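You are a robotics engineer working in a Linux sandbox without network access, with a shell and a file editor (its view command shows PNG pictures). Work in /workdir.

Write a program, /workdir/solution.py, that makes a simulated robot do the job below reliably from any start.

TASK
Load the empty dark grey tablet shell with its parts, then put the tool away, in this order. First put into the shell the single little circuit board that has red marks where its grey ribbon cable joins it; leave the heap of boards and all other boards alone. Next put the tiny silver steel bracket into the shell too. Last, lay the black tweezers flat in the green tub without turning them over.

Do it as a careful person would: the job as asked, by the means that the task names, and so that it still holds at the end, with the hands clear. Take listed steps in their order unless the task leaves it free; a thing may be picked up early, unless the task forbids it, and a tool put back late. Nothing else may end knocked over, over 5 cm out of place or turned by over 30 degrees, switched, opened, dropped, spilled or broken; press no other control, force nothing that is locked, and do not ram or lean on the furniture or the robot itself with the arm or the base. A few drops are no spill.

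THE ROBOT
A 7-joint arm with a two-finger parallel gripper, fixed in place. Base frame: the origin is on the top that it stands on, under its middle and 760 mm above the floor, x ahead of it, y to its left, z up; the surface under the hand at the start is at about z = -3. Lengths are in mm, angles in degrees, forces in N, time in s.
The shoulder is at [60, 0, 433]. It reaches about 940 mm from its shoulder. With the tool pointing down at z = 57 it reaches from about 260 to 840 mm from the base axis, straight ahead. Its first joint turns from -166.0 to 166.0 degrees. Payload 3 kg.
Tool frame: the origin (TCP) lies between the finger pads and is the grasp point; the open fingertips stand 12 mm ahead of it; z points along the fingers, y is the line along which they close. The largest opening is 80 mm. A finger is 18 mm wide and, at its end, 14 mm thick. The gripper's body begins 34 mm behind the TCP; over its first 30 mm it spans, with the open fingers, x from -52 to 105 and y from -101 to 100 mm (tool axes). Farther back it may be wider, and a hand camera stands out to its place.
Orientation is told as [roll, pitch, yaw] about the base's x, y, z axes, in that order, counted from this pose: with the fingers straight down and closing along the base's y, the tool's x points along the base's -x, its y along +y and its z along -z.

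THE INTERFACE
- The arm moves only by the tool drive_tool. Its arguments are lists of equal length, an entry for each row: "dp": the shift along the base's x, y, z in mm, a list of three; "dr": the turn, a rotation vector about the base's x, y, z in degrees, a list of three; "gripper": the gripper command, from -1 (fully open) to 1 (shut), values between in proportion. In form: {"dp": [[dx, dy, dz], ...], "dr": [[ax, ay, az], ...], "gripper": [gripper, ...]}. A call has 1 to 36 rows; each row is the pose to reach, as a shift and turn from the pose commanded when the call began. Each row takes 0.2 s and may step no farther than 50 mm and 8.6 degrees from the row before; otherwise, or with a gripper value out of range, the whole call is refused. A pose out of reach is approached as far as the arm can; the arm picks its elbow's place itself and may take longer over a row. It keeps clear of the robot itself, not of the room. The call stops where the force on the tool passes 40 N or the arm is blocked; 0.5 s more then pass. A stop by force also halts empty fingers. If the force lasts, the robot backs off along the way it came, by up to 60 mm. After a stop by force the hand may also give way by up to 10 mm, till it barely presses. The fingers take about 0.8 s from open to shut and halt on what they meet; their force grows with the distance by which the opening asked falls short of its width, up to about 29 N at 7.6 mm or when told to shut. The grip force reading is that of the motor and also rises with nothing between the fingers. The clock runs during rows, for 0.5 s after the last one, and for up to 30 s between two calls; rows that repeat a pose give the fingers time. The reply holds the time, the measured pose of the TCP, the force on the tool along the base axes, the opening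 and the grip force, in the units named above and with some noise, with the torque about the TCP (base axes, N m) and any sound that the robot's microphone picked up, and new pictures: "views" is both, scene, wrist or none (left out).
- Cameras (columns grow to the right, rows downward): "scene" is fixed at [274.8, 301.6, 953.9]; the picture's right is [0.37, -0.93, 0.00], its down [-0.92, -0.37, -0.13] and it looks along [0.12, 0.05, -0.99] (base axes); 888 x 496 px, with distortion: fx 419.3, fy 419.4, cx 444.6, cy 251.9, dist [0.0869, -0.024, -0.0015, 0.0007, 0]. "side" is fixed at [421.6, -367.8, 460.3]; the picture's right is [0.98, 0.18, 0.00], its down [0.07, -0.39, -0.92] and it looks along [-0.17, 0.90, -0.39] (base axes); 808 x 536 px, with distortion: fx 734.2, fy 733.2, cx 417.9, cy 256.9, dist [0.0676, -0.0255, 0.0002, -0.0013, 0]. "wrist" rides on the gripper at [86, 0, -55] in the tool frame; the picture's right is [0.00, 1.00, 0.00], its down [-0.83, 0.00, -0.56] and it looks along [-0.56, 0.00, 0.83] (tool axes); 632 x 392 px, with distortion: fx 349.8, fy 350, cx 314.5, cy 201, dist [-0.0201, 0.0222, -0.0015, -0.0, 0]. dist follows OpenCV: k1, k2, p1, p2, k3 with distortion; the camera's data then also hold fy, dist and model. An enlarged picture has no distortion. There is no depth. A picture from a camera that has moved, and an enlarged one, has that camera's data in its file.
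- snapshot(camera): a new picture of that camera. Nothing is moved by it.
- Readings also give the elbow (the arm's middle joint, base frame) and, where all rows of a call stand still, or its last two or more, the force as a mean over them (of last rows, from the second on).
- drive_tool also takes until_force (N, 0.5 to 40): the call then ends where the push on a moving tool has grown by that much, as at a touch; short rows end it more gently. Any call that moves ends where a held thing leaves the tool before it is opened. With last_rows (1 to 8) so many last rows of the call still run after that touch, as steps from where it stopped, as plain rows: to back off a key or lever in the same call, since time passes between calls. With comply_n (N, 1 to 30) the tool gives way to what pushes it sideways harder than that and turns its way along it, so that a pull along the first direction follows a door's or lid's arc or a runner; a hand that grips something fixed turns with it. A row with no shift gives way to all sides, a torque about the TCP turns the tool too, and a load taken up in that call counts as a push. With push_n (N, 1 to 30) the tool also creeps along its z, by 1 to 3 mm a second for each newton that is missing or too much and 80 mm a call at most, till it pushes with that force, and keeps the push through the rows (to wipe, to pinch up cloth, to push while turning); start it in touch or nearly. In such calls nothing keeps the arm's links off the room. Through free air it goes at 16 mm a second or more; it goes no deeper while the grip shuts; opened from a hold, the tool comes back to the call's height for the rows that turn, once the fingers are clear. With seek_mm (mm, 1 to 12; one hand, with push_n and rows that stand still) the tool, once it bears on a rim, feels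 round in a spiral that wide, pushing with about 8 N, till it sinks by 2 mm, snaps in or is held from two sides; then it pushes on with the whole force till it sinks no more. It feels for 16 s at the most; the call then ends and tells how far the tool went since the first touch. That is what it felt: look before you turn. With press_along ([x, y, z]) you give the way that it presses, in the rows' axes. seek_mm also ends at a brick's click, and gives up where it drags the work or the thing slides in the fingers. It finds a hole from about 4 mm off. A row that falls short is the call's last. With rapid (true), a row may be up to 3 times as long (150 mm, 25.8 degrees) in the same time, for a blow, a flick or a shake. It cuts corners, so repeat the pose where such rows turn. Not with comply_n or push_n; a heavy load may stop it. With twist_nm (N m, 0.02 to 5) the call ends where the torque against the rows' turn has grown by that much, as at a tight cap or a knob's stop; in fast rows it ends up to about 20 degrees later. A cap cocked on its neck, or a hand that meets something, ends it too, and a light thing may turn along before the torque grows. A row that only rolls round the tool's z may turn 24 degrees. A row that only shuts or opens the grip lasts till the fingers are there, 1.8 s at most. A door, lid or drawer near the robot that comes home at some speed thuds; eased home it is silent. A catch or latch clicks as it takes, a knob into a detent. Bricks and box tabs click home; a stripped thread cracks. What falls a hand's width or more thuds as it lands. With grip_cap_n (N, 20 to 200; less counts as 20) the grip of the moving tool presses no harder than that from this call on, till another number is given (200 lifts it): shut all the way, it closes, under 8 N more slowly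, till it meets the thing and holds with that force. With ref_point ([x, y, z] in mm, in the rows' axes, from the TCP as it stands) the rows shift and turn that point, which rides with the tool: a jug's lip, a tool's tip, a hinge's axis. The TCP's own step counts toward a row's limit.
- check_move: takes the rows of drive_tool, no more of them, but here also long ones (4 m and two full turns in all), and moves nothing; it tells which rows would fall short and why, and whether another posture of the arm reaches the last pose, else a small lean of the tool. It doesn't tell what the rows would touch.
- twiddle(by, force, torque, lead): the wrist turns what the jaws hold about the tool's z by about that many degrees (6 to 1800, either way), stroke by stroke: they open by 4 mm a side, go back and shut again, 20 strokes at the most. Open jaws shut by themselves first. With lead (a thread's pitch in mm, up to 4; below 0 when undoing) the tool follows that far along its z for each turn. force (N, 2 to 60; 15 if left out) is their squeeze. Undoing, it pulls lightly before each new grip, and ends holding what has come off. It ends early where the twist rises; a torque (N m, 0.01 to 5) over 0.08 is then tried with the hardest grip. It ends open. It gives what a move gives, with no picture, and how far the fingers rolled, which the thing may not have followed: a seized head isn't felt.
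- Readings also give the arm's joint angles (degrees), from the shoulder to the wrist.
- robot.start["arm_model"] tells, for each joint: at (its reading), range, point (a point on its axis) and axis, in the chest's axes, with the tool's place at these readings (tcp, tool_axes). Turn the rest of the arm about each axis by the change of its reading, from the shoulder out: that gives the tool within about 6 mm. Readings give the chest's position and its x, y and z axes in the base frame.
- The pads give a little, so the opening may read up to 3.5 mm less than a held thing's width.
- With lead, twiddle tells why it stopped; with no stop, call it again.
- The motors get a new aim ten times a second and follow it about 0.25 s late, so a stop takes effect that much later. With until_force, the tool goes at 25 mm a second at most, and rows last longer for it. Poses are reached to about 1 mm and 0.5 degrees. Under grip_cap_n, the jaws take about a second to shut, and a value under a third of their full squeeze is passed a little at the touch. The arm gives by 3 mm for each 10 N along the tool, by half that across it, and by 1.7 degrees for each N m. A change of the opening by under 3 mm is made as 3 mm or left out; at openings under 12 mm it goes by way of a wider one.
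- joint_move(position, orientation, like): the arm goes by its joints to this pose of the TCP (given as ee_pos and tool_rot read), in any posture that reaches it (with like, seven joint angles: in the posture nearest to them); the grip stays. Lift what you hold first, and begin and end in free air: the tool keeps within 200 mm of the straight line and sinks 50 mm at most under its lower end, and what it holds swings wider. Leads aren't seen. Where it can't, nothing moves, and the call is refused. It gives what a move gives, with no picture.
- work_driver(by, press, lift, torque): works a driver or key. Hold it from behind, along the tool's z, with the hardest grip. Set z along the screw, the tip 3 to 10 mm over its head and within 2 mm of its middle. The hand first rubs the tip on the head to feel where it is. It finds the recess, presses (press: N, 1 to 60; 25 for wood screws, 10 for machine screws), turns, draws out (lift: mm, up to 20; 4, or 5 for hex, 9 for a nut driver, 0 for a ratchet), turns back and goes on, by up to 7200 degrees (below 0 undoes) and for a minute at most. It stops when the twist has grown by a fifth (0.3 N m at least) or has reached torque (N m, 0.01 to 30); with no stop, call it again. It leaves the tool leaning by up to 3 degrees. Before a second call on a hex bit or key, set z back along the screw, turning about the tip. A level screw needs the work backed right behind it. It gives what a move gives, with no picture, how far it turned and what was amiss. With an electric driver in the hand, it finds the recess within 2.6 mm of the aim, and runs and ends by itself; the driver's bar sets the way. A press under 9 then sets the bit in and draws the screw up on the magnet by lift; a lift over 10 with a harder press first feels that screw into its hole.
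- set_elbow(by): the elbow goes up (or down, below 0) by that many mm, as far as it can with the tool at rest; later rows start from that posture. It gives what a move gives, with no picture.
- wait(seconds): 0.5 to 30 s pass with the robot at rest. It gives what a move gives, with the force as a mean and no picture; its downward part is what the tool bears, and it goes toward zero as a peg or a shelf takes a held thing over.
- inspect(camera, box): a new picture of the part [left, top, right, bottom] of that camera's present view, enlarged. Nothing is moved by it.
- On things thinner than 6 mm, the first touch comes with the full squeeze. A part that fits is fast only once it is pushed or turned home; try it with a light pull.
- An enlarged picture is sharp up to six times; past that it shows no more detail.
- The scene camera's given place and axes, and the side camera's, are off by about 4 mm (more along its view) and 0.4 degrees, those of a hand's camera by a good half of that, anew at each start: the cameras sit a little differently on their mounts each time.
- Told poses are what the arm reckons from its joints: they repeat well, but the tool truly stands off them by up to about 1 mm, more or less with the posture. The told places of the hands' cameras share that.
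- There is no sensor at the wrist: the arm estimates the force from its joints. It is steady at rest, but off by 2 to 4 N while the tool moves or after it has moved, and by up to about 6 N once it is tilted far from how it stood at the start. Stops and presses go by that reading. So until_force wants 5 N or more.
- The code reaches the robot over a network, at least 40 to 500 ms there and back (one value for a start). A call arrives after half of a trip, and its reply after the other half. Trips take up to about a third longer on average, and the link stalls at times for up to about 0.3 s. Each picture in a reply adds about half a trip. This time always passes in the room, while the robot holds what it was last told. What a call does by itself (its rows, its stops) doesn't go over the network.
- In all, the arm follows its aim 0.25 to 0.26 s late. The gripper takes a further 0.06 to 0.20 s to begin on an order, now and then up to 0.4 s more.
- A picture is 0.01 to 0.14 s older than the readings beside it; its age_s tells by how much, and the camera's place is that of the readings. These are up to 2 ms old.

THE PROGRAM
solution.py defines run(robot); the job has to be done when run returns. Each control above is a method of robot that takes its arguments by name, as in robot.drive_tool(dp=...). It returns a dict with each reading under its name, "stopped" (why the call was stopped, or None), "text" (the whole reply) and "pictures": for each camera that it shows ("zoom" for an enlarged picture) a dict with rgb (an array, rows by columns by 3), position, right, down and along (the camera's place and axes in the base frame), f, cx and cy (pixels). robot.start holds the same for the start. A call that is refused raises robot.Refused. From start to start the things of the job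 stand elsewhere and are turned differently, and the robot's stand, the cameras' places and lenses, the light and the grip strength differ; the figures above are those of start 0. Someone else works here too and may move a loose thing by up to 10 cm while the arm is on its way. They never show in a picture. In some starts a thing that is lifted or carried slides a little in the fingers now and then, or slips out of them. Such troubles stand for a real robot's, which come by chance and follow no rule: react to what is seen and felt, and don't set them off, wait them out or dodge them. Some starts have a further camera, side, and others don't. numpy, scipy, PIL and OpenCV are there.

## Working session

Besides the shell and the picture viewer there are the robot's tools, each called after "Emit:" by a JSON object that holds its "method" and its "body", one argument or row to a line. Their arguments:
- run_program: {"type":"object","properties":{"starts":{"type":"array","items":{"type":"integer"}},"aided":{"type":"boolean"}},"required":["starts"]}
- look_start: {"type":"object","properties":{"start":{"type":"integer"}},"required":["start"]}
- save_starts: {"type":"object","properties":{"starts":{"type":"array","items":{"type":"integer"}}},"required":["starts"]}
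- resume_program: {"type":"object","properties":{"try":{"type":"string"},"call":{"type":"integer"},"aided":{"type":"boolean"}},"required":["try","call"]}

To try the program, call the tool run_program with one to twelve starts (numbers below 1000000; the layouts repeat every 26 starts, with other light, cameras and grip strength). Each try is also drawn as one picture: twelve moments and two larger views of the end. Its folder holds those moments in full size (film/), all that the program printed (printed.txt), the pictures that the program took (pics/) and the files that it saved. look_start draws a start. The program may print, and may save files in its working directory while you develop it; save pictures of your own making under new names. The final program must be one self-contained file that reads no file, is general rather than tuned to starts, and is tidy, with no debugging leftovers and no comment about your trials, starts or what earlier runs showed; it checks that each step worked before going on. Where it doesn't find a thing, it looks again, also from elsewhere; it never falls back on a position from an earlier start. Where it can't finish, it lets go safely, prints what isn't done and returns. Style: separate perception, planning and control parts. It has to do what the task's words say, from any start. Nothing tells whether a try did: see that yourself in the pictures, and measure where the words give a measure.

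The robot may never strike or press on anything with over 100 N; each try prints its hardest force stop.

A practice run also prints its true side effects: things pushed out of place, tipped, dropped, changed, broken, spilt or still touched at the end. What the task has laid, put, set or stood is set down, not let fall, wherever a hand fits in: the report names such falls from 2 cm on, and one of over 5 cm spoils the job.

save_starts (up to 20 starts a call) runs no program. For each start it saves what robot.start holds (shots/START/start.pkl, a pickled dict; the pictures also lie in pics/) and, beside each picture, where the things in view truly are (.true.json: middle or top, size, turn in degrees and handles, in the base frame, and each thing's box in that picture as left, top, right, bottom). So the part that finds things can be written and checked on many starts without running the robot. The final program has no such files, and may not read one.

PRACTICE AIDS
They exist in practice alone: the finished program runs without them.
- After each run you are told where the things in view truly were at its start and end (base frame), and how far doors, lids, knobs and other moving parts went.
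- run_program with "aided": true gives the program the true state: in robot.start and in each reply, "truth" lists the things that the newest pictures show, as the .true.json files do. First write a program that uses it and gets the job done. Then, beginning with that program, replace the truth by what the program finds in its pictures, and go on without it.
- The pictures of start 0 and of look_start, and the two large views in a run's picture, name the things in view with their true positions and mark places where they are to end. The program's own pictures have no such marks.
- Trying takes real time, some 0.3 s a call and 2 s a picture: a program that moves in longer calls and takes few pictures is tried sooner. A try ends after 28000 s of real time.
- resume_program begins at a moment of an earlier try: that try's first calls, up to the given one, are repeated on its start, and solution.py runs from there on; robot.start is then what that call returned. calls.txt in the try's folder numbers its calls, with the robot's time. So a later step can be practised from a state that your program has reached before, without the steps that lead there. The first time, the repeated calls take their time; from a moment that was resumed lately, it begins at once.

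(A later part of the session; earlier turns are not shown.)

```bash
cd /workdir; wc -l src/*; cat src/10_model.py src/20_picture.py src/21_find.py
```

```text
  115 src/10_model.py
   99 src/20_picture.py
  387 src/21_find.py
  106 src/22_bench.py
  452 src/30_plan.py
  172 src/40_control.py
  206 src/50_job.py
 1537 total
"""Loads the tablet shell with the marked board and the bracket, then lays the tweezers in the tub.

Parts: things and geometry, perception, planning, control, and the job that ties them together.
Lengths are in mm, angles in degrees, forces in N, places in the robot's base frame.
"""
import contextlib
import itertools
from dataclasses import dataclass, replace
from functools import cached_property
from typing import Callable

import cv2
import numpy as np
from scipy import ndimage, optimize
from scipy.spatial.transform import Rotation

# ======================================================================================
# Things and geometry
# ======================================================================================

PARTS = BOARD, BRACKET, TWEEZERS = "board", "bracket", "tweezers"
SHELL, TUB, SPONGE, SHAKER, CONSOLE = "shell", "tub", "sponge", "screw shaker", "belt console"

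# Length along the thing's own x, width and height. The board's x runs along its ribbon,
# that of the tweezers towards their tips.
SIZE = {
    BOARD: (26, 44, 3.5), BRACKET: (26, 8, 3), TWEEZERS: (120, 7, 9), SHELL: (236, 146, 9),
    TUB: (190, 100, 35), SPONGE: (92, 67, 32), SHAKER: (110, 110, 30), CONSOLE: (208, 146, 58),
}
RIBBON_LENGTH, RIBBON_WIDTH = 132, 8
FLOOR = {SHELL: 3.0, TUB: 2.0, SPONGE: 32.0}                      # height at which they bear a load
FLAT = {SHELL: (72, 60), TUB: (84, 38), SPONGE: (41, 27)}         # half sizes of the level part
SHELL_INSIDE = (108, 62)
STOP_BUTTON = (56, -36)


def spin(yaw):
    """The 2 x 2 matrix of a turn in the plane."""
    c, s = np.cos(np.radians(yaw)), np.sin(np.radians(yaw))
    return np.array([[c, -s], [s, c]])


def distance(a, b):
    return float(np.linalg.norm(np.subtract(a, b)))


def wrap(angle, period=360.0):
    return (angle + period / 2) % period - period / 2


def corners(half_x, half_y):
    return np.array([[1, 1], [-1, 1], [-1, -1], [1, -1]]) * [half_x, half_y]


def grid(*axes):
    """All combinations of the given coordinates, one to a row."""
    return np.stack(np.meshgrid(*axes, indexing="ij"), -1).reshape(-1, len(axes)).astype(float)


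@dataclass(frozen=True, eq=False)
class Thing:
    """Where a thing lies: its middle, its turn and the height of what it rests on."""
    kind: str
    xy: np.ndarray
    yaw: float
    z: float = 0.0
    score: float = 0.0

    def to_base(self, points):
        return np.asarray(points, float) @ spin(self.yaw).T + self.xy

    def to_own(self, points):
        return (np.asarray(points, float) - self.xy) @ spin(self.yaw)

    def covers(self, points, margin=0.0):
        return bool(np.all(np.abs(self.to_own(points)) <= np.array(SIZE[self.kind][:2]) / 2 + margin))

    def rides_on(self, support):
        return self.kind in PARTS and support.kind not in PARTS and support.covers(self.xy)

    def outline(self):
        return self.to_base(corners(SIZE[self.kind][0] / 2, SIZE[self.kind][1] / 2))

    def underside(self):
        points = self.to_base(grid(np.linspace(-0.5, 0.5, 13), np.linspace(-0.5, 0.5, 7)) * SIZE[self.kind][:2])
        return np.insert(points, 2, self.z, axis=1)

    def shift_from(self, other):
        """How far a corner of this sighting lies from the nearest corner of the other, at most."""
        gaps = np.linalg.norm(self.outline()[:, None] - other.outline()[None], axis=2)
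        return float(gaps.min(axis=1).max())


@dataclass(frozen=True, eq=False)
class Pose:
    """A pose of the hand. Hand axes: x the way the camera faces, y across the fingers, z up."""
    at: np.ndarray
    yaw: float
    pitch: float = 0.0
    roll: float = 0.0

    @property
    def turn(self):
        return Rotation.from_euler("xyz", [self.roll, self.pitch, self.yaw], degrees=True)

    def shifted(self, by):
        return replace(self, at=self.at + by)

    def raised(self, by):
        return self.shifted([0, 0, by])

    def at_height(self, z):
        return self.raised(z - self.at[2])


# ======================================================================================
# Perception
# ======================================================================================

PAD_EDGES = np.array([[-9, 10.5, -10], [-9, 10.5, 6.4], [-9, 1.5, 14.5]])   # hand axes, y from the pad's face
FINGER_HULL = np.vstack([grid([-10, 10], [-3, 17], [-14, 5]), grid([-13, 13], [-3, 34], [22])])


def colour_cast(rgb):
    """The tint, as a factor for each colour, of the nearly grey parts of a picture."""
    pixels = np.asarray(rgb, np.float32)[::2, ::2].reshape(-1, 3)
    pixels = pixels[(pixels.min(axis=1) > 90) & (pixels.max(axis=1) < 240)]
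    tints, cast = pixels / pixels[:, 1:2], np.ones(3, np.float32)
    for tolerance in (0.16, 0.1, 0.07):
        grey = tints[np.abs(tints - cast).max(axis=1) < tolerance]
        if len(grey) > 100:
            cast = np.median(grey, axis=0)
    return cast


class Picture:
    """A camera's picture with its geometry. `offset` corrects the camera's told place."""

    def __init__(self, data, cast=1.0, offset=0.0):
        rgb = np.asarray(data["rgb"], np.float32)
        self.rgb = np.where(rgb > 248, rgb, np.minimum(rgb / cast, 255))
        self.usable = np.ones(self.rgb.shape[:2], np.float32)
        self.usable[:2] = 0
        self.place = np.asarray(data["position"], float) + offset
        self.axes = np.array([data["right"], data["down"], data["along"]], float)
        self.focal = np.array([data["f"], data.get("fy", data["f"])], float)
        self.centre = np.array([data["cx"], data["cy"]], float)
        self.distortion = np.asarray(data.get("dist", np.zeros(5)), float)

    def project(self, points):
        """The pixels at which points appear; far off the picture for those out of view."""
        local = (np.asarray(points, float) - self.place) @ self.axes.T
        x, y = (np.clip(local[..., i] / np.maximum(local[..., 2], 1e-6), -1.5, 1.5) for i in (0, 1))
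        k1, k2, p1, p2, k3 = self.distortion
        r2 = x * x + y * y
        gain = 1 + r2 * (k1 + r2 * (k2 + r2 * k3))
        bent = np.stack([x * gain + 2 * p1 * x * y + p2 * (r2 + 2 * x * x),
                         y * gain + 2 * p2 * x * y + p1 * (r2 + 2 * y * y)], axis=-1)
        return bent * self.focal + self.centre

    def aim(self):
        """The spot of the bench in the middle of the picture."""
        return (self.place - self.axes[2] * self.place[2] / self.axes[2, 2])[:2]

    def frames(self, thing):
        """Whether the whole top of the thing is within the picture's borders."""
        pixels = self.project(np.insert(thing.outline(), 2, thing.z + SIZE[thing.kind][2], axis=1))
        return bool(np.all((pixels > 0) & (pixels < self.usable.shape[::-1])))

    def hide(self, points):
        """Marks the part of the picture that a body with these corners covers as unusable."""
        cv2.fillConvexPoly(self.usable, cv2.convexHull(self.project(points).astype(np.int32)), 0)

    def sample(self, places, z):
        """The colours seen at a grid of places on a level plane, and which of them the picture shows."""
        pixels = self.project(np.insert(places, 2, z, axis=2)).astype(np.float32)
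        rgb = cv2.remap(self.rgb, pixels, None, cv2.INTER_LINEAR, borderMode=cv2.BORDER_REPLICATE)
        return rgb, cv2.remap(self.usable, pixels, None, cv2.INTER_NEAREST)


def on_fingers(points, pose, opening):
    """Points given for one finger, in the base frame for each of the two."""
    return [pose.turn.apply((points + [0, opening / 2, 0]) * [1, side, 1]) + pose.at for side in (1, -1)]


def board_hulls(board):
    """The corners of a board and of its ribbon, which hangs down to the bench from a raised one."""
    heights = np.maximum(board.z + np.repeat([2, -4, -18], 2), 4)
    return (np.insert(board.to_base(corners(14, 23)), 2, board.z + 2, axis=1),
            np.column_stack([board.to_base(grid([13, 80, 148], [-6, 6])), heights]))


def find_mount_error(data, pose, opening):
    """How far the wrist camera sits from its told place, in hand axes, from where it shows the pads."""
    picture = Picture(data)
    light = np.log(picture.rgb.mean(axis=2) + 20)
    pads, seen = on_fingers(PAD_EDGES, pose, opening), []
    for pad in pads:
        upper, corner, lower = picture.project(pad)
        wedge = np.zeros((61, 61), np.float32)
        cv2.fillConvexPoly(wedge, np.int32([4 * (upper - corner), (0, 0), 4 * (lower - corner)]) + 30, 1)
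        edges = ndimage.gaussian_filter(wedge, 3) - ndimage.gaussian_filter(wedge, 0.8)
        match = cv2.filter2D(light, -1, edges - np.abs(edges) * edges.sum() / np.abs(edges).sum())
        rows, columns = np.indices(match.shape)
        match[np.hypot(columns - corner[0], rows - corner[1]) > 32] = -np.inf
        seen.append(np.unravel_index(match.argmax(), match.shape)[::-1])

    def misfit(error):
        return (picture.project([pad[1] - pose.turn.apply(error) for pad in pads]) - seen).ravel()

    fit = optimize.least_squares(misfit, np.zeros(3))
    return fit.x if np.abs(fit.fun).max() < 5 else np.zeros(3)



def ramp(values, zero, one):
    return np.clip((values - zero) / (one - zero), 0, 1)


class Cues:
    """What each cell of a view from above looks like. Colours are told as shares from 0 to 1."""

    def __init__(self, rgb, shown, cell):
        self.shown, self.cell = shown, cell
        red, self.light, blue = np.log(rgb + 8).transpose(2, 0, 1).copy()
        self.over_red, self.over_blue = self.light - red, self.light - blue     # the lead of green

    @cached_property
    def neutral(self):
        return ramp(np.abs(self.over_red), 0.18, 0.09) * ramp(np.abs(self.over_blue + 0.04), 0.24, 0.14)

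    @cached_property
    def dark_grey(self):
        return self.neutral * ramp(self.light, 5.2, 5.0) * ramp(self.light, 3.5, 4.0)

    @cached_property
    def cream(self):
        return ramp(self.light, 4.9, 5.15) * ramp(self.over_red, 0.12, 0.06) * (1 - self.yellow)

    @cached_property
    def leaf_green(self):
        """The green of the tub and the sponge, as against the bluish green of the mat and the belt."""
        hue = ramp(self.over_blue - self.over_red / 2, -0.03, 0.04) * ramp(self.over_red, 0.1, 0.2)
        return hue * ramp(self.over_blue, 0.14, 0.22) * ramp(self.light, 3.6, 4.0)

    @cached_property
    def yellow(self):
        return ramp(self.over_blue, 0.3, 0.5) * ramp(np.abs(self.over_red + 0.1), 0.3, 0.2)

    @cached_property
    def red(self):
        return ramp(self.over_red + np.maximum(self.over_blue, 0), -0.05, -0.35)

    @cached_property
    def edge(self):
        size = 2 * max(1, round(1.5 / self.cell)) + 1
        layers = cv2.GaussianBlur(np.dstack([self.light, 2 * self.over_red, 2 * self.over_blue]), (3, 3), 0.7)
        steps = cv2.morphologyEx(layers, cv2.MORPH_GRADIENT, np.ones((size, size))).max(axis=2)
        return ramp(steps, 0.15, 0.6)

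    @cached_property
    def open_ground(self):
        """Green or light: what the tweezers can be seen against."""
        return np.maximum(ramp(self.over_red, 0.06, 0.14) * ramp(self.light, 3.7, 4.0), ramp(self.light, 4.7, 4.9))

    @cached_property
    def steel(self):
        return np.minimum(self.light, 5.3) - np.clip(self.over_red, 0, 0.5) - np.clip(self.over_blue, 0, 0.4)

    @cached_property
    def black(self):
        return -np.minimum(self.light, 5.0) - np.clip(self.over_red, 0, 0.3) * 1.5 - ramp(self.light, 4.7, 5.1) * 0.3

    @cached_property
    def drab(self):
        """Neither green nor bright."""
        return -2 * np.clip(self.over_red, 0, 0.3) - 0.3 * self.light - 0.6 * ramp(self.light, 4.7, 5.1)


class Boxes:
    """Means of a cue over a box, for a thing with the given turn at each spot of a square grid."""

    def __init__(self, cues, yaw, spots):
        self.cues, self.cell, self.spots = cues, cues.cell, spots
        self.middle = len(cues.shown) // 2
        self.turn = cv2.getRotationMatrix2D((self.middle, self.middle), yaw, 1)
        self.turned, self.means = {}, {}

    def _sum(self, cue, size):
        if cue not in self.turned:
            layer = getattr(self.cues, cue) * self.cues.shown
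            self.turned[cue] = cv2.warpAffine(layer, self.turn, layer.shape)
        return cv2.blur(self.turned[cue], size, anchor=(0, 0))

    def __call__(self, cue, x, y, unseen=np.nan):
        """The box spans x and y in the thing's axes; `unseen` stands in where the picture lacks it."""
        size = tuple(max(1, round(abs(high - low) / self.cell)) for low, high in (x, y))
        key = (cue, size, unseen)
        if key not in self.means:
            share = self._sum("shown", size)
            self.means[key] = np.where(share > 0.5, self._sum(cue, size) / (share + 1e-6), np.float32(unseen))
        left, top = (self.middle - self.spots + round((sum(span) / self.cell - cells + 1) / 2)
                     for span, cells in zip((x, y), size))
        return self.means[key][top:top + 2 * self.spots + 1, left:left + 2 * self.spots + 1]


def borders(kind, inner, outer, share=0.8):
    """Strips along the four sides of a thing, between two distances from its outline."""
    a, b = SIZE[kind][0] / 2, SIZE[kind][1] / 2
    return ([((s * (a + inner), s * (a + outer)), (-share * b, share * b)) for s in (1, -1)]
            + [((-share * a, share * a), (s * (b + inner), s * (b + outer))) for s in (1, -1)])


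def mean(maps):
    maps = list(maps)
    return sum(maps) / len(maps)


def rate_slab(box, kind, colour, beyond):
    """High where a colour fills the thing's outline, ends there in edges and is absent beyond it."""
    fill = mean(box(colour, *strip, unseen=0.5) for strip in borders(kind, -SIZE[kind][1] / 3, 0))
    spills = np.array([box(colour, *strip, unseen=0.4) for strip in borders(kind, *beyond)])
    edges = mean(box("edge", *strip, unseen=0.2) for strip in borders(kind, -2, 1))
    return (fill - 0.6 * spills.mean(axis=0) - 0.4 * spills.max(axis=0)) * (0.4 + 0.6 * edges)


def rate_shell(box):
    return rate_slab(box, SHELL, "dark_grey", (0, 16))


def rate_tub(box):
    return rate_slab(box, TUB, "leaf_green", (15, 45))


def rate_sponge(box):
    return rate_slab(box, SPONGE, "leaf_green", (0, 14))


def rate_shaker(box):
    fill = np.minimum(box("neutral", (-52, 52), (-18, 18)), box("neutral", (-18, 18), (-52, 52)))
    light = box("light", (-38, 38), (-38, 38))
    spill = mean(box("neutral", *strip, unseen=0.3) * ramp(box("light", *strip, unseen=0) - light, 0.5, 0.2)
                 for strip in borders(SHAKER, 0, 30, share=0.5))
    return (fill - spill) * ramp(light, 4.9, 4.7) * ramp(box("edge", (-32, 32), (-32, 32)), 0, 0.2)


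def rate_console(box):
    x, y = STOP_BUTTON
    collar, button = (box(colour, (x - r, x + r), (y - r, y + r)) for colour, r in (("yellow", 25), ("red", 50)))
    display = 1 - box("cream", (32, 88), (18, 46), unseen=0.5)
    top = mean(box("cream", *strip, unseen=0.6) for strip in borders(CONSOLE, -14, 0))
    return np.tanh(4 * collar) * ramp(button, 0.01, 0.05) * display * top


BOARD_PADS = [((-12, -2.5), (15.2, 21.5)), ((5.3, 12), (15.6, 21.5)), ((-13, -6.2), (-4.2, 4.2)),
              ((-0.7, 5.5), (-7.5, 7.5)), ((-11.7, 1.1), (-21.5, -15.2)), ((3.5, 12), (-21.4, -15.8))]
BOARD_GAPS = [((-4.5, 5), (8, 15)), ((-4.5, 5), (-15, -8)), ((-6, -1), (-8, 8)),
              ((-13, -5), (4.5, 8)), ((-13, -5), (-8, -4.5))]


BACK_PADS = [(x, (side * near, side * far)) for side in (1, -1)
             for x, near, far in (((-11, -3), 13, 19), ((4, 11), 9.5, 16), ((-12, -6), 0, 4.5), ((14, 30), 0, 3))]
BACK_GAPS = [(x, (side * near, side * far)) for side in (1, -1)
             for x, near, far in (((-2, 3), 8, 19), ((-4, 12), 0, 4.5), ((-12, -8), 6, 11))]


def pad_contrast(box, cue, pads, gaps):
    dark = mean(box(cue, *gap) for gap in gaps)
    steps = np.tanh([1.2 * (box(cue, *pad) - dark) for pad in pads])
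    return (steps.mean(axis=0) + steps.min(axis=0)) / 2


def lies_alone(box):
    """Tells a single board from one of the heap."""
    return ramp(mean(box("edge", *strip, unseen=0.3) for strip in borders(BOARD, 4, 30, share=1.5)), 0.6, 0.35)


def rate_board(box):
    """Light pads on a dark base, with red marks along the ribbon's side."""
    marks = np.minimum(box("red", (6, 11), (0, 15)), box("red", (5, 10), (-14, 0)))
    marks = marks - box("red", (-13, 2), (-22, 22))
    return np.maximum(pad_contrast(box, "light", BOARD_PADS, BOARD_GAPS) + 0.3, 0) * np.tanh(4 * marks) * lies_alone(box)


def rate_board_back(box):
    """Four corner pads, a comb of pins and the ribbon's root, on a dark base that is not green."""
    not_green = ramp(box("over_red", (-12, 12), (-20, 20)), 0.2, 0.03)
    return pad_contrast(box, "steel", BACK_PADS, BACK_GAPS) * not_green * lies_alone(box)


def rate_bracket(box):
    """An even, colourless bar that stands out from what lies beside it on all sides."""
    halves = [(-12.5, 0), (0, 12.5)]
    inside = [box("steel", half, (-3.5, 3.5)) for half in halves]
    steps = np.array([bar - box("steel", x, y) for bar, half, end in zip(inside, halves, (-1, 1))
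                      for x, y in ((half, (4.5, 8)), (half, (-8, -4.5)), ((13 * end, 17 * end), (-3.5, 3.5)))])
    hidden = np.isnan(steps)
    steps = np.tanh(1.5 * np.where(hidden, np.nansum(steps, axis=0) / 6, steps))
    on_white = mean(box("cream", *strip) for strip in borders(BRACKET, 3, 12)) > 0.9
    steps *= np.where(on_white, -2, 1)
    colourless = box("neutral", (-11, 11), (-2.5, 2.5))
    return (steps.mean(axis=0) + steps.min(axis=0)) / 2 * colourless * (hidden.sum(axis=0) <= 2)


def rate_tweezers(box, cue="black"):
    """A dark line on open ground that does not go on beyond its two ends."""
    def ridge(start):
        line, *flanks = (box(cue, (start, start + 20), y) for y in ((-2.5, 2.5), (4.5, 9.5), (-9.5, -4.5)))
        return np.tanh(4 * (line - np.fmax(*flanks)))

    parts = np.array([ridge(start) for start in range(-60, 60, 20)])
    beyond = np.fmax(np.fmax(ridge(-86), ridge(66)), 0)
    ground = np.fmin(box("open_ground", (-60, 60), (5, 15)), box("open_ground", (-60, 60), (-15, -5)))
    return (0.8 * parts.mean(axis=0) + 0.2 * parts.min(axis=0) - 0.6 * beyond) * ramp(ground, 0.3, 0.8)


def rate_tweezers_flank(box):
    """Tweezers on their side shine, so that they stand out by colour rather than by darkness."""
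    return rate_tweezers(box, "drab")


class Closeup:
    """A fine view from above in a thing's own axes, against which drawings of the thing are matched."""

    def __init__(self, picture, thing, half_size, cell):
        self.thing, self.cell = thing, cell
        self.plane = thing.z + PATTERNS[thing.kind].height
        own = np.dstack(np.meshgrid(*(np.arange(-half, half + cell / 2, cell) for half in half_size)))
        self.corner = own[0, 0]
        self.cues = Cues(*picture.sample(thing.to_base(own), self.plane), cell)

    def draw(self, shapes, stroke):
        drawing = np.zeros(np.multiply(self.cues.shown.shape, 3), np.uint8)
        for shape in shapes:
            pixels = [np.round((shape - self.corner) / self.cell * 3 + 1).astype(np.int32)]
            cv2.fillPoly(drawing, pixels, 1)
            cv2.polylines(drawing, pixels, True, 1, stroke)
        return cv2.GaussianBlur(drawing.astype(np.float32), (0, 0), 3)[1::3, 1::3]

    def detail(self, layer):
        """The layer without its slow changes, such as glare."""
        shown = self.cues.shown
        around = ndimage.gaussian_filter(layer * shown, 4) / (ndimage.gaussian_filter(shown, 4) + 1e-6)
        rest = (layer - around) * shown
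        return np.tanh(rest / (2 * rest.std() + 1e-6))

    def ridges(self, layer):
        """What stands out of the layer as a narrow line along the thing."""
        return np.tanh(2 * (layer - ndimage.median_filter(layer, (51, 1), mode="nearest"))) * self.cues.shown

    def match(self, seen, drawing, turns, play):
        """The thing, shifted and turned to where its drawing fits best; the score tells how well."""
        fits, cells = [], round(play / self.cell)
        for turn in turns:
            likeness = cv2.matchTemplate(seen, drawing(turn)[cells:-cells, cells:-cells], cv2.TM_CCOEFF_NORMED)
            _, score, _, spot = cv2.minMaxLoc(likeness)
            xy = self.thing.to_base((np.array(spot) - cells) * self.cell)
            fits.append(replace(self.thing, xy=xy, yaw=self.thing.yaw + turn, score=score))
        return max(fits, key=lambda fit: fit.score)


def confirm_board_back(picture, thing):
    """Matches the pads' shapes, which tells the board's true turn."""
    view = Closeup(picture, thing, (16.8, 24.8), 0.8)
    pads = [grid(x, y)[[0, 1, 3, 2]] for x, y in BACK_PADS]

    def drawing(turn):
        return view.detail(view.draw([pad @ spin(turn).T for pad in pads], 1))

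    return view.match(view.detail(view.cues.light), drawing, np.arange(-6, 7, 2), 2.4)


def confirm_bracket(picture, thing):
    """Matches the sharp outline, which tells the bracket from a lamp's reflection or a corner of paper."""
    view = Closeup(picture, thing, (20, 11), 0.35)

    def drawing(turn):
        return view.detail(view.draw([Thing(BRACKET, np.zeros(2), turn).outline()], 1))

    fit = view.match(view.detail(view.cues.steel), drawing, np.arange(-6, 7), 3)
    return replace(fit, score=fit.score * ramp(thing.score, -1.2, 0.6))


LEG_PROFILE = np.array([[-60, 2.3], [-38, 3.2], [-10, 4.4], [10, 4.4], [60, 0.6]])
LEG = np.vstack([LEG_PROFILE, LEG_PROFILE[::-1] * [1, -1]])
EITHER_WAY = grid([0, 180], np.arange(-2, 2.1, 0.5)).sum(axis=1)


def ends_free(picture, tweezers):
    """Near one unless a dark band runs on from either end, as it does in a gap or a seam."""
    cues = Closeup(picture, tweezers, (96, 14), 1).cues
    ground = cues.open_ground * cues.shown
    band = (1 - ground[12:-12].min(axis=0)) * ground[:6].max(axis=0) * ground[-6:].max(axis=0)
    return ramp(max(band[:28].mean(), band[-28:].mean()), 1.7, 0.6)


def confirm_tweezers_flank(picture, thing):
    """Matches the outline of the upper leg."""
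    view = Closeup(picture, thing, (90, 22.5), 0.5)
    fit = view.match(view.ridges(view.cues.drab), lambda turn: view.draw([LEG @ spin(turn).T], 5), EITHER_WAY, 8)
    cues = Closeup(picture, fit, (50, 8), 1).cues
    on_green, not_yellow = (cues.over_red[[0, -1]] > 0.08).all(axis=0).mean(), 1 - cues.yellow[6:-6].mean()
    trust = ramp(thing.score, -0.6, 0.6) * ramp(on_green, -1.5, 0.5) * not_yellow
    return replace(fit, score=fit.score * trust * ends_free(picture, fit))


def confirm_tweezers(picture, thing):
    """Matches the silhouette of the two legs, which tells the tips from the tail and tweezers from a seam."""
    view = Closeup(picture, thing, (90, 22.5), 0.5)
    x, rise = LEG[:, 0], LEG[:, 1:]
    spread = np.interp(x, [-38, 60], [0.5, 3.0])

    def drawing(turn):
        legs = [np.column_stack([x, side * spread]) @ spin(turn).T for side in (-1, 1)]
        parallax = rise / (picture.place[2] - view.plane)
        return view.draw([leg + (leg - thing.to_own(picture.place[:2])) * parallax for leg in legs], 5)

    fit = view.match(view.ridges(view.cues.black), drawing, EITHER_WAY, 8)
    cues = Closeup(picture, fit, (50, 8), 1).cues
    light, green, _ = flanks = np.array([cues.light, 2 * cues.over_red, 2 * cues.over_blue])[:, [0, -1]]
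    alike = ramp(np.ptp(flanks, axis=1).max(axis=0), 0.6, 0.25) * ramp(green.min(axis=0), 0, 0.3)
    at_brink = 0.35 * ramp(light.max(axis=0), 4.7, 4.9) * ramp(green.max(axis=0), 0.1, 0.3)
    shadow = np.median(cues.over_red[5:-5].min(axis=0) - 0.3 * green.mean(axis=0))      # keeps the ground's hue
    trust = ramp(thing.score, -0.6, 0.6) * ramp(np.maximum(alike, at_brink).mean(), -1.2, 0.5)
    return replace(fit, score=fit.score * trust * ramp(shadow, 0.3, -0.03) * ends_free(picture, fit))


def shows_floor(picture, berth, home):
    """Whether the ground around a berth has the colour of the shell's or the tub's floor."""
    cues = Closeup(picture, berth, np.array(SIZE[berth.kind][:2]) / 2 + 15, 2).cues
    floor = cues.dark_grey if home == SHELL else cues.leaf_green
    return (floor * cues.shown).sum() >= 0.55 * cues.shown.sum()


@dataclass(frozen=True)
class Pattern:
    """How a kind of thing is found. It is seen in a plane at `height` and judged within `extent` of its
    middle; `levels` are the search's cell sizes and angle steps, from coarse to fine."""
    kind: str
    rate: Callable
    height: float
    extent: float
    period: float
    levels: tuple
    enough: float
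    confirm: Callable = lambda picture, thing: thing


PATTERNS = {pattern.kind: pattern for pattern in (
    Pattern(BOARD, rate_board, 2.0, 58, 360, ((1.5, 10), (0.8, 3), (0.4, 1)), 0.6),
    Pattern(BRACKET, rate_bracket, 1.0, 27, 180, ((1.3, 12), (0.7, 4)), 0.55, confirm_bracket),
    Pattern(TWEEZERS, rate_tweezers, 4.5, 86, 180, ((1.7, 3), (0.9, 1)), 0.6, confirm_tweezers),
    Pattern(SHELL, rate_shell, 8.0, 150, 180, ((6, 6), (2.5, 2), (1.2, 0.7)), 0.45),
    Pattern(TUB, rate_tub, 35.0, 140, 180, ((5, 6), (2.5, 2), (1.2, 0.7)), 0.55),
    Pattern(SPONGE, rate_sponge, 32.0, 66, 180, ((3.5, 10), (1.5, 3), (0.8, 1)), 0.35),
    Pattern(SHAKER, rate_shaker, 25.0, 100, 90, ((2.5, 45), (2, 45)), 0.6),
    Pattern(CONSOLE, rate_console, 58.0, 130, 360, ((6, 8), (3, 2.5)), 0.4),
)}
OVERTURNED = {pattern.kind: pattern for pattern in (
    Pattern(BOARD, rate_board_back, 2.0, 58, 360, ((1.3, 10), (0.8, 3)), 0.5, confirm_board_back),
    Pattern(TWEEZERS, rate_tweezers_flank, 2.5, 86, 180, ((1.7, 3), (0.9, 1)), 0.65, confirm_tweezers_flank),
)}
PLAIN_GROUND_BONUS = 0.15      # for parts on the sponge, in the shell or in the tub, where nothing resembles them


def best_first(things):
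    return sorted(things, key=lambda thing: -thing.score)


def best_spots(picture, pattern, guess, radius, yaws, cell, count):
    """For each turn, the best few places for the thing within a radius around the guess; best first."""
    spots = int(np.ceil(radius / cell))
    cells = spots + int(pattern.extent / cell) + 3
    around = np.dstack(np.meshgrid(*[np.arange(-cells, cells + 1)] * 2)) * cell
    cues = Cues(*picture.sample(guess.xy + around, guess.z + pattern.height), cell)
    outside = np.hypot(*(np.indices((2 * spots + 1,) * 2) - spots)) > spots + 0.5
    found = []
    for yaw in yaws:
        scores = np.nan_to_num(pattern.rate(Boxes(cues, float(yaw), spots)), nan=-1).astype(np.float32)
        scores[outside] = -1
        for _ in range(count):
            _, score, _, spot = cv2.minMaxLoc(scores)
            xy = guess.xy + spin(yaw) @ (np.array(spot) - spots) * cell
            found.append(replace(guess, xy=xy, yaw=float(yaw), score=score))
            cv2.circle(scores, spot, int(pattern.extent / 2 / cell), -1, -1)
    return best_first(found)


def sightings(picture, pattern, middle, radius, z, plausible):
    """The likeliest places of a thing that rests at height z within a radius around a spot; best first."""
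    cell, step = pattern.levels[0]
    guess, distinct = Thing(pattern.kind, np.asarray(middle, float), 0.0, z), []
    for thing in best_spots(picture, pattern, guess, radius, np.arange(0, pattern.period, step), cell, 3):
        if (thing.score > 0.05 and plausible(thing)
                and all(thing.shift_from(other) > SIZE[thing.kind][0] / 3 for other in distinct)):
            distinct.append(thing)
    found = distinct[:6]
    for (wider, _), (cell, step) in itertools.pairwise(pattern.levels):
        found = [best_spots(picture, pattern, thing, 3 * wider, thing.yaw + step * np.arange(-3, 4), cell, 1)[0]
                 for thing in found]
    return best_first(pattern.confirm(picture, thing) for thing in found)
```

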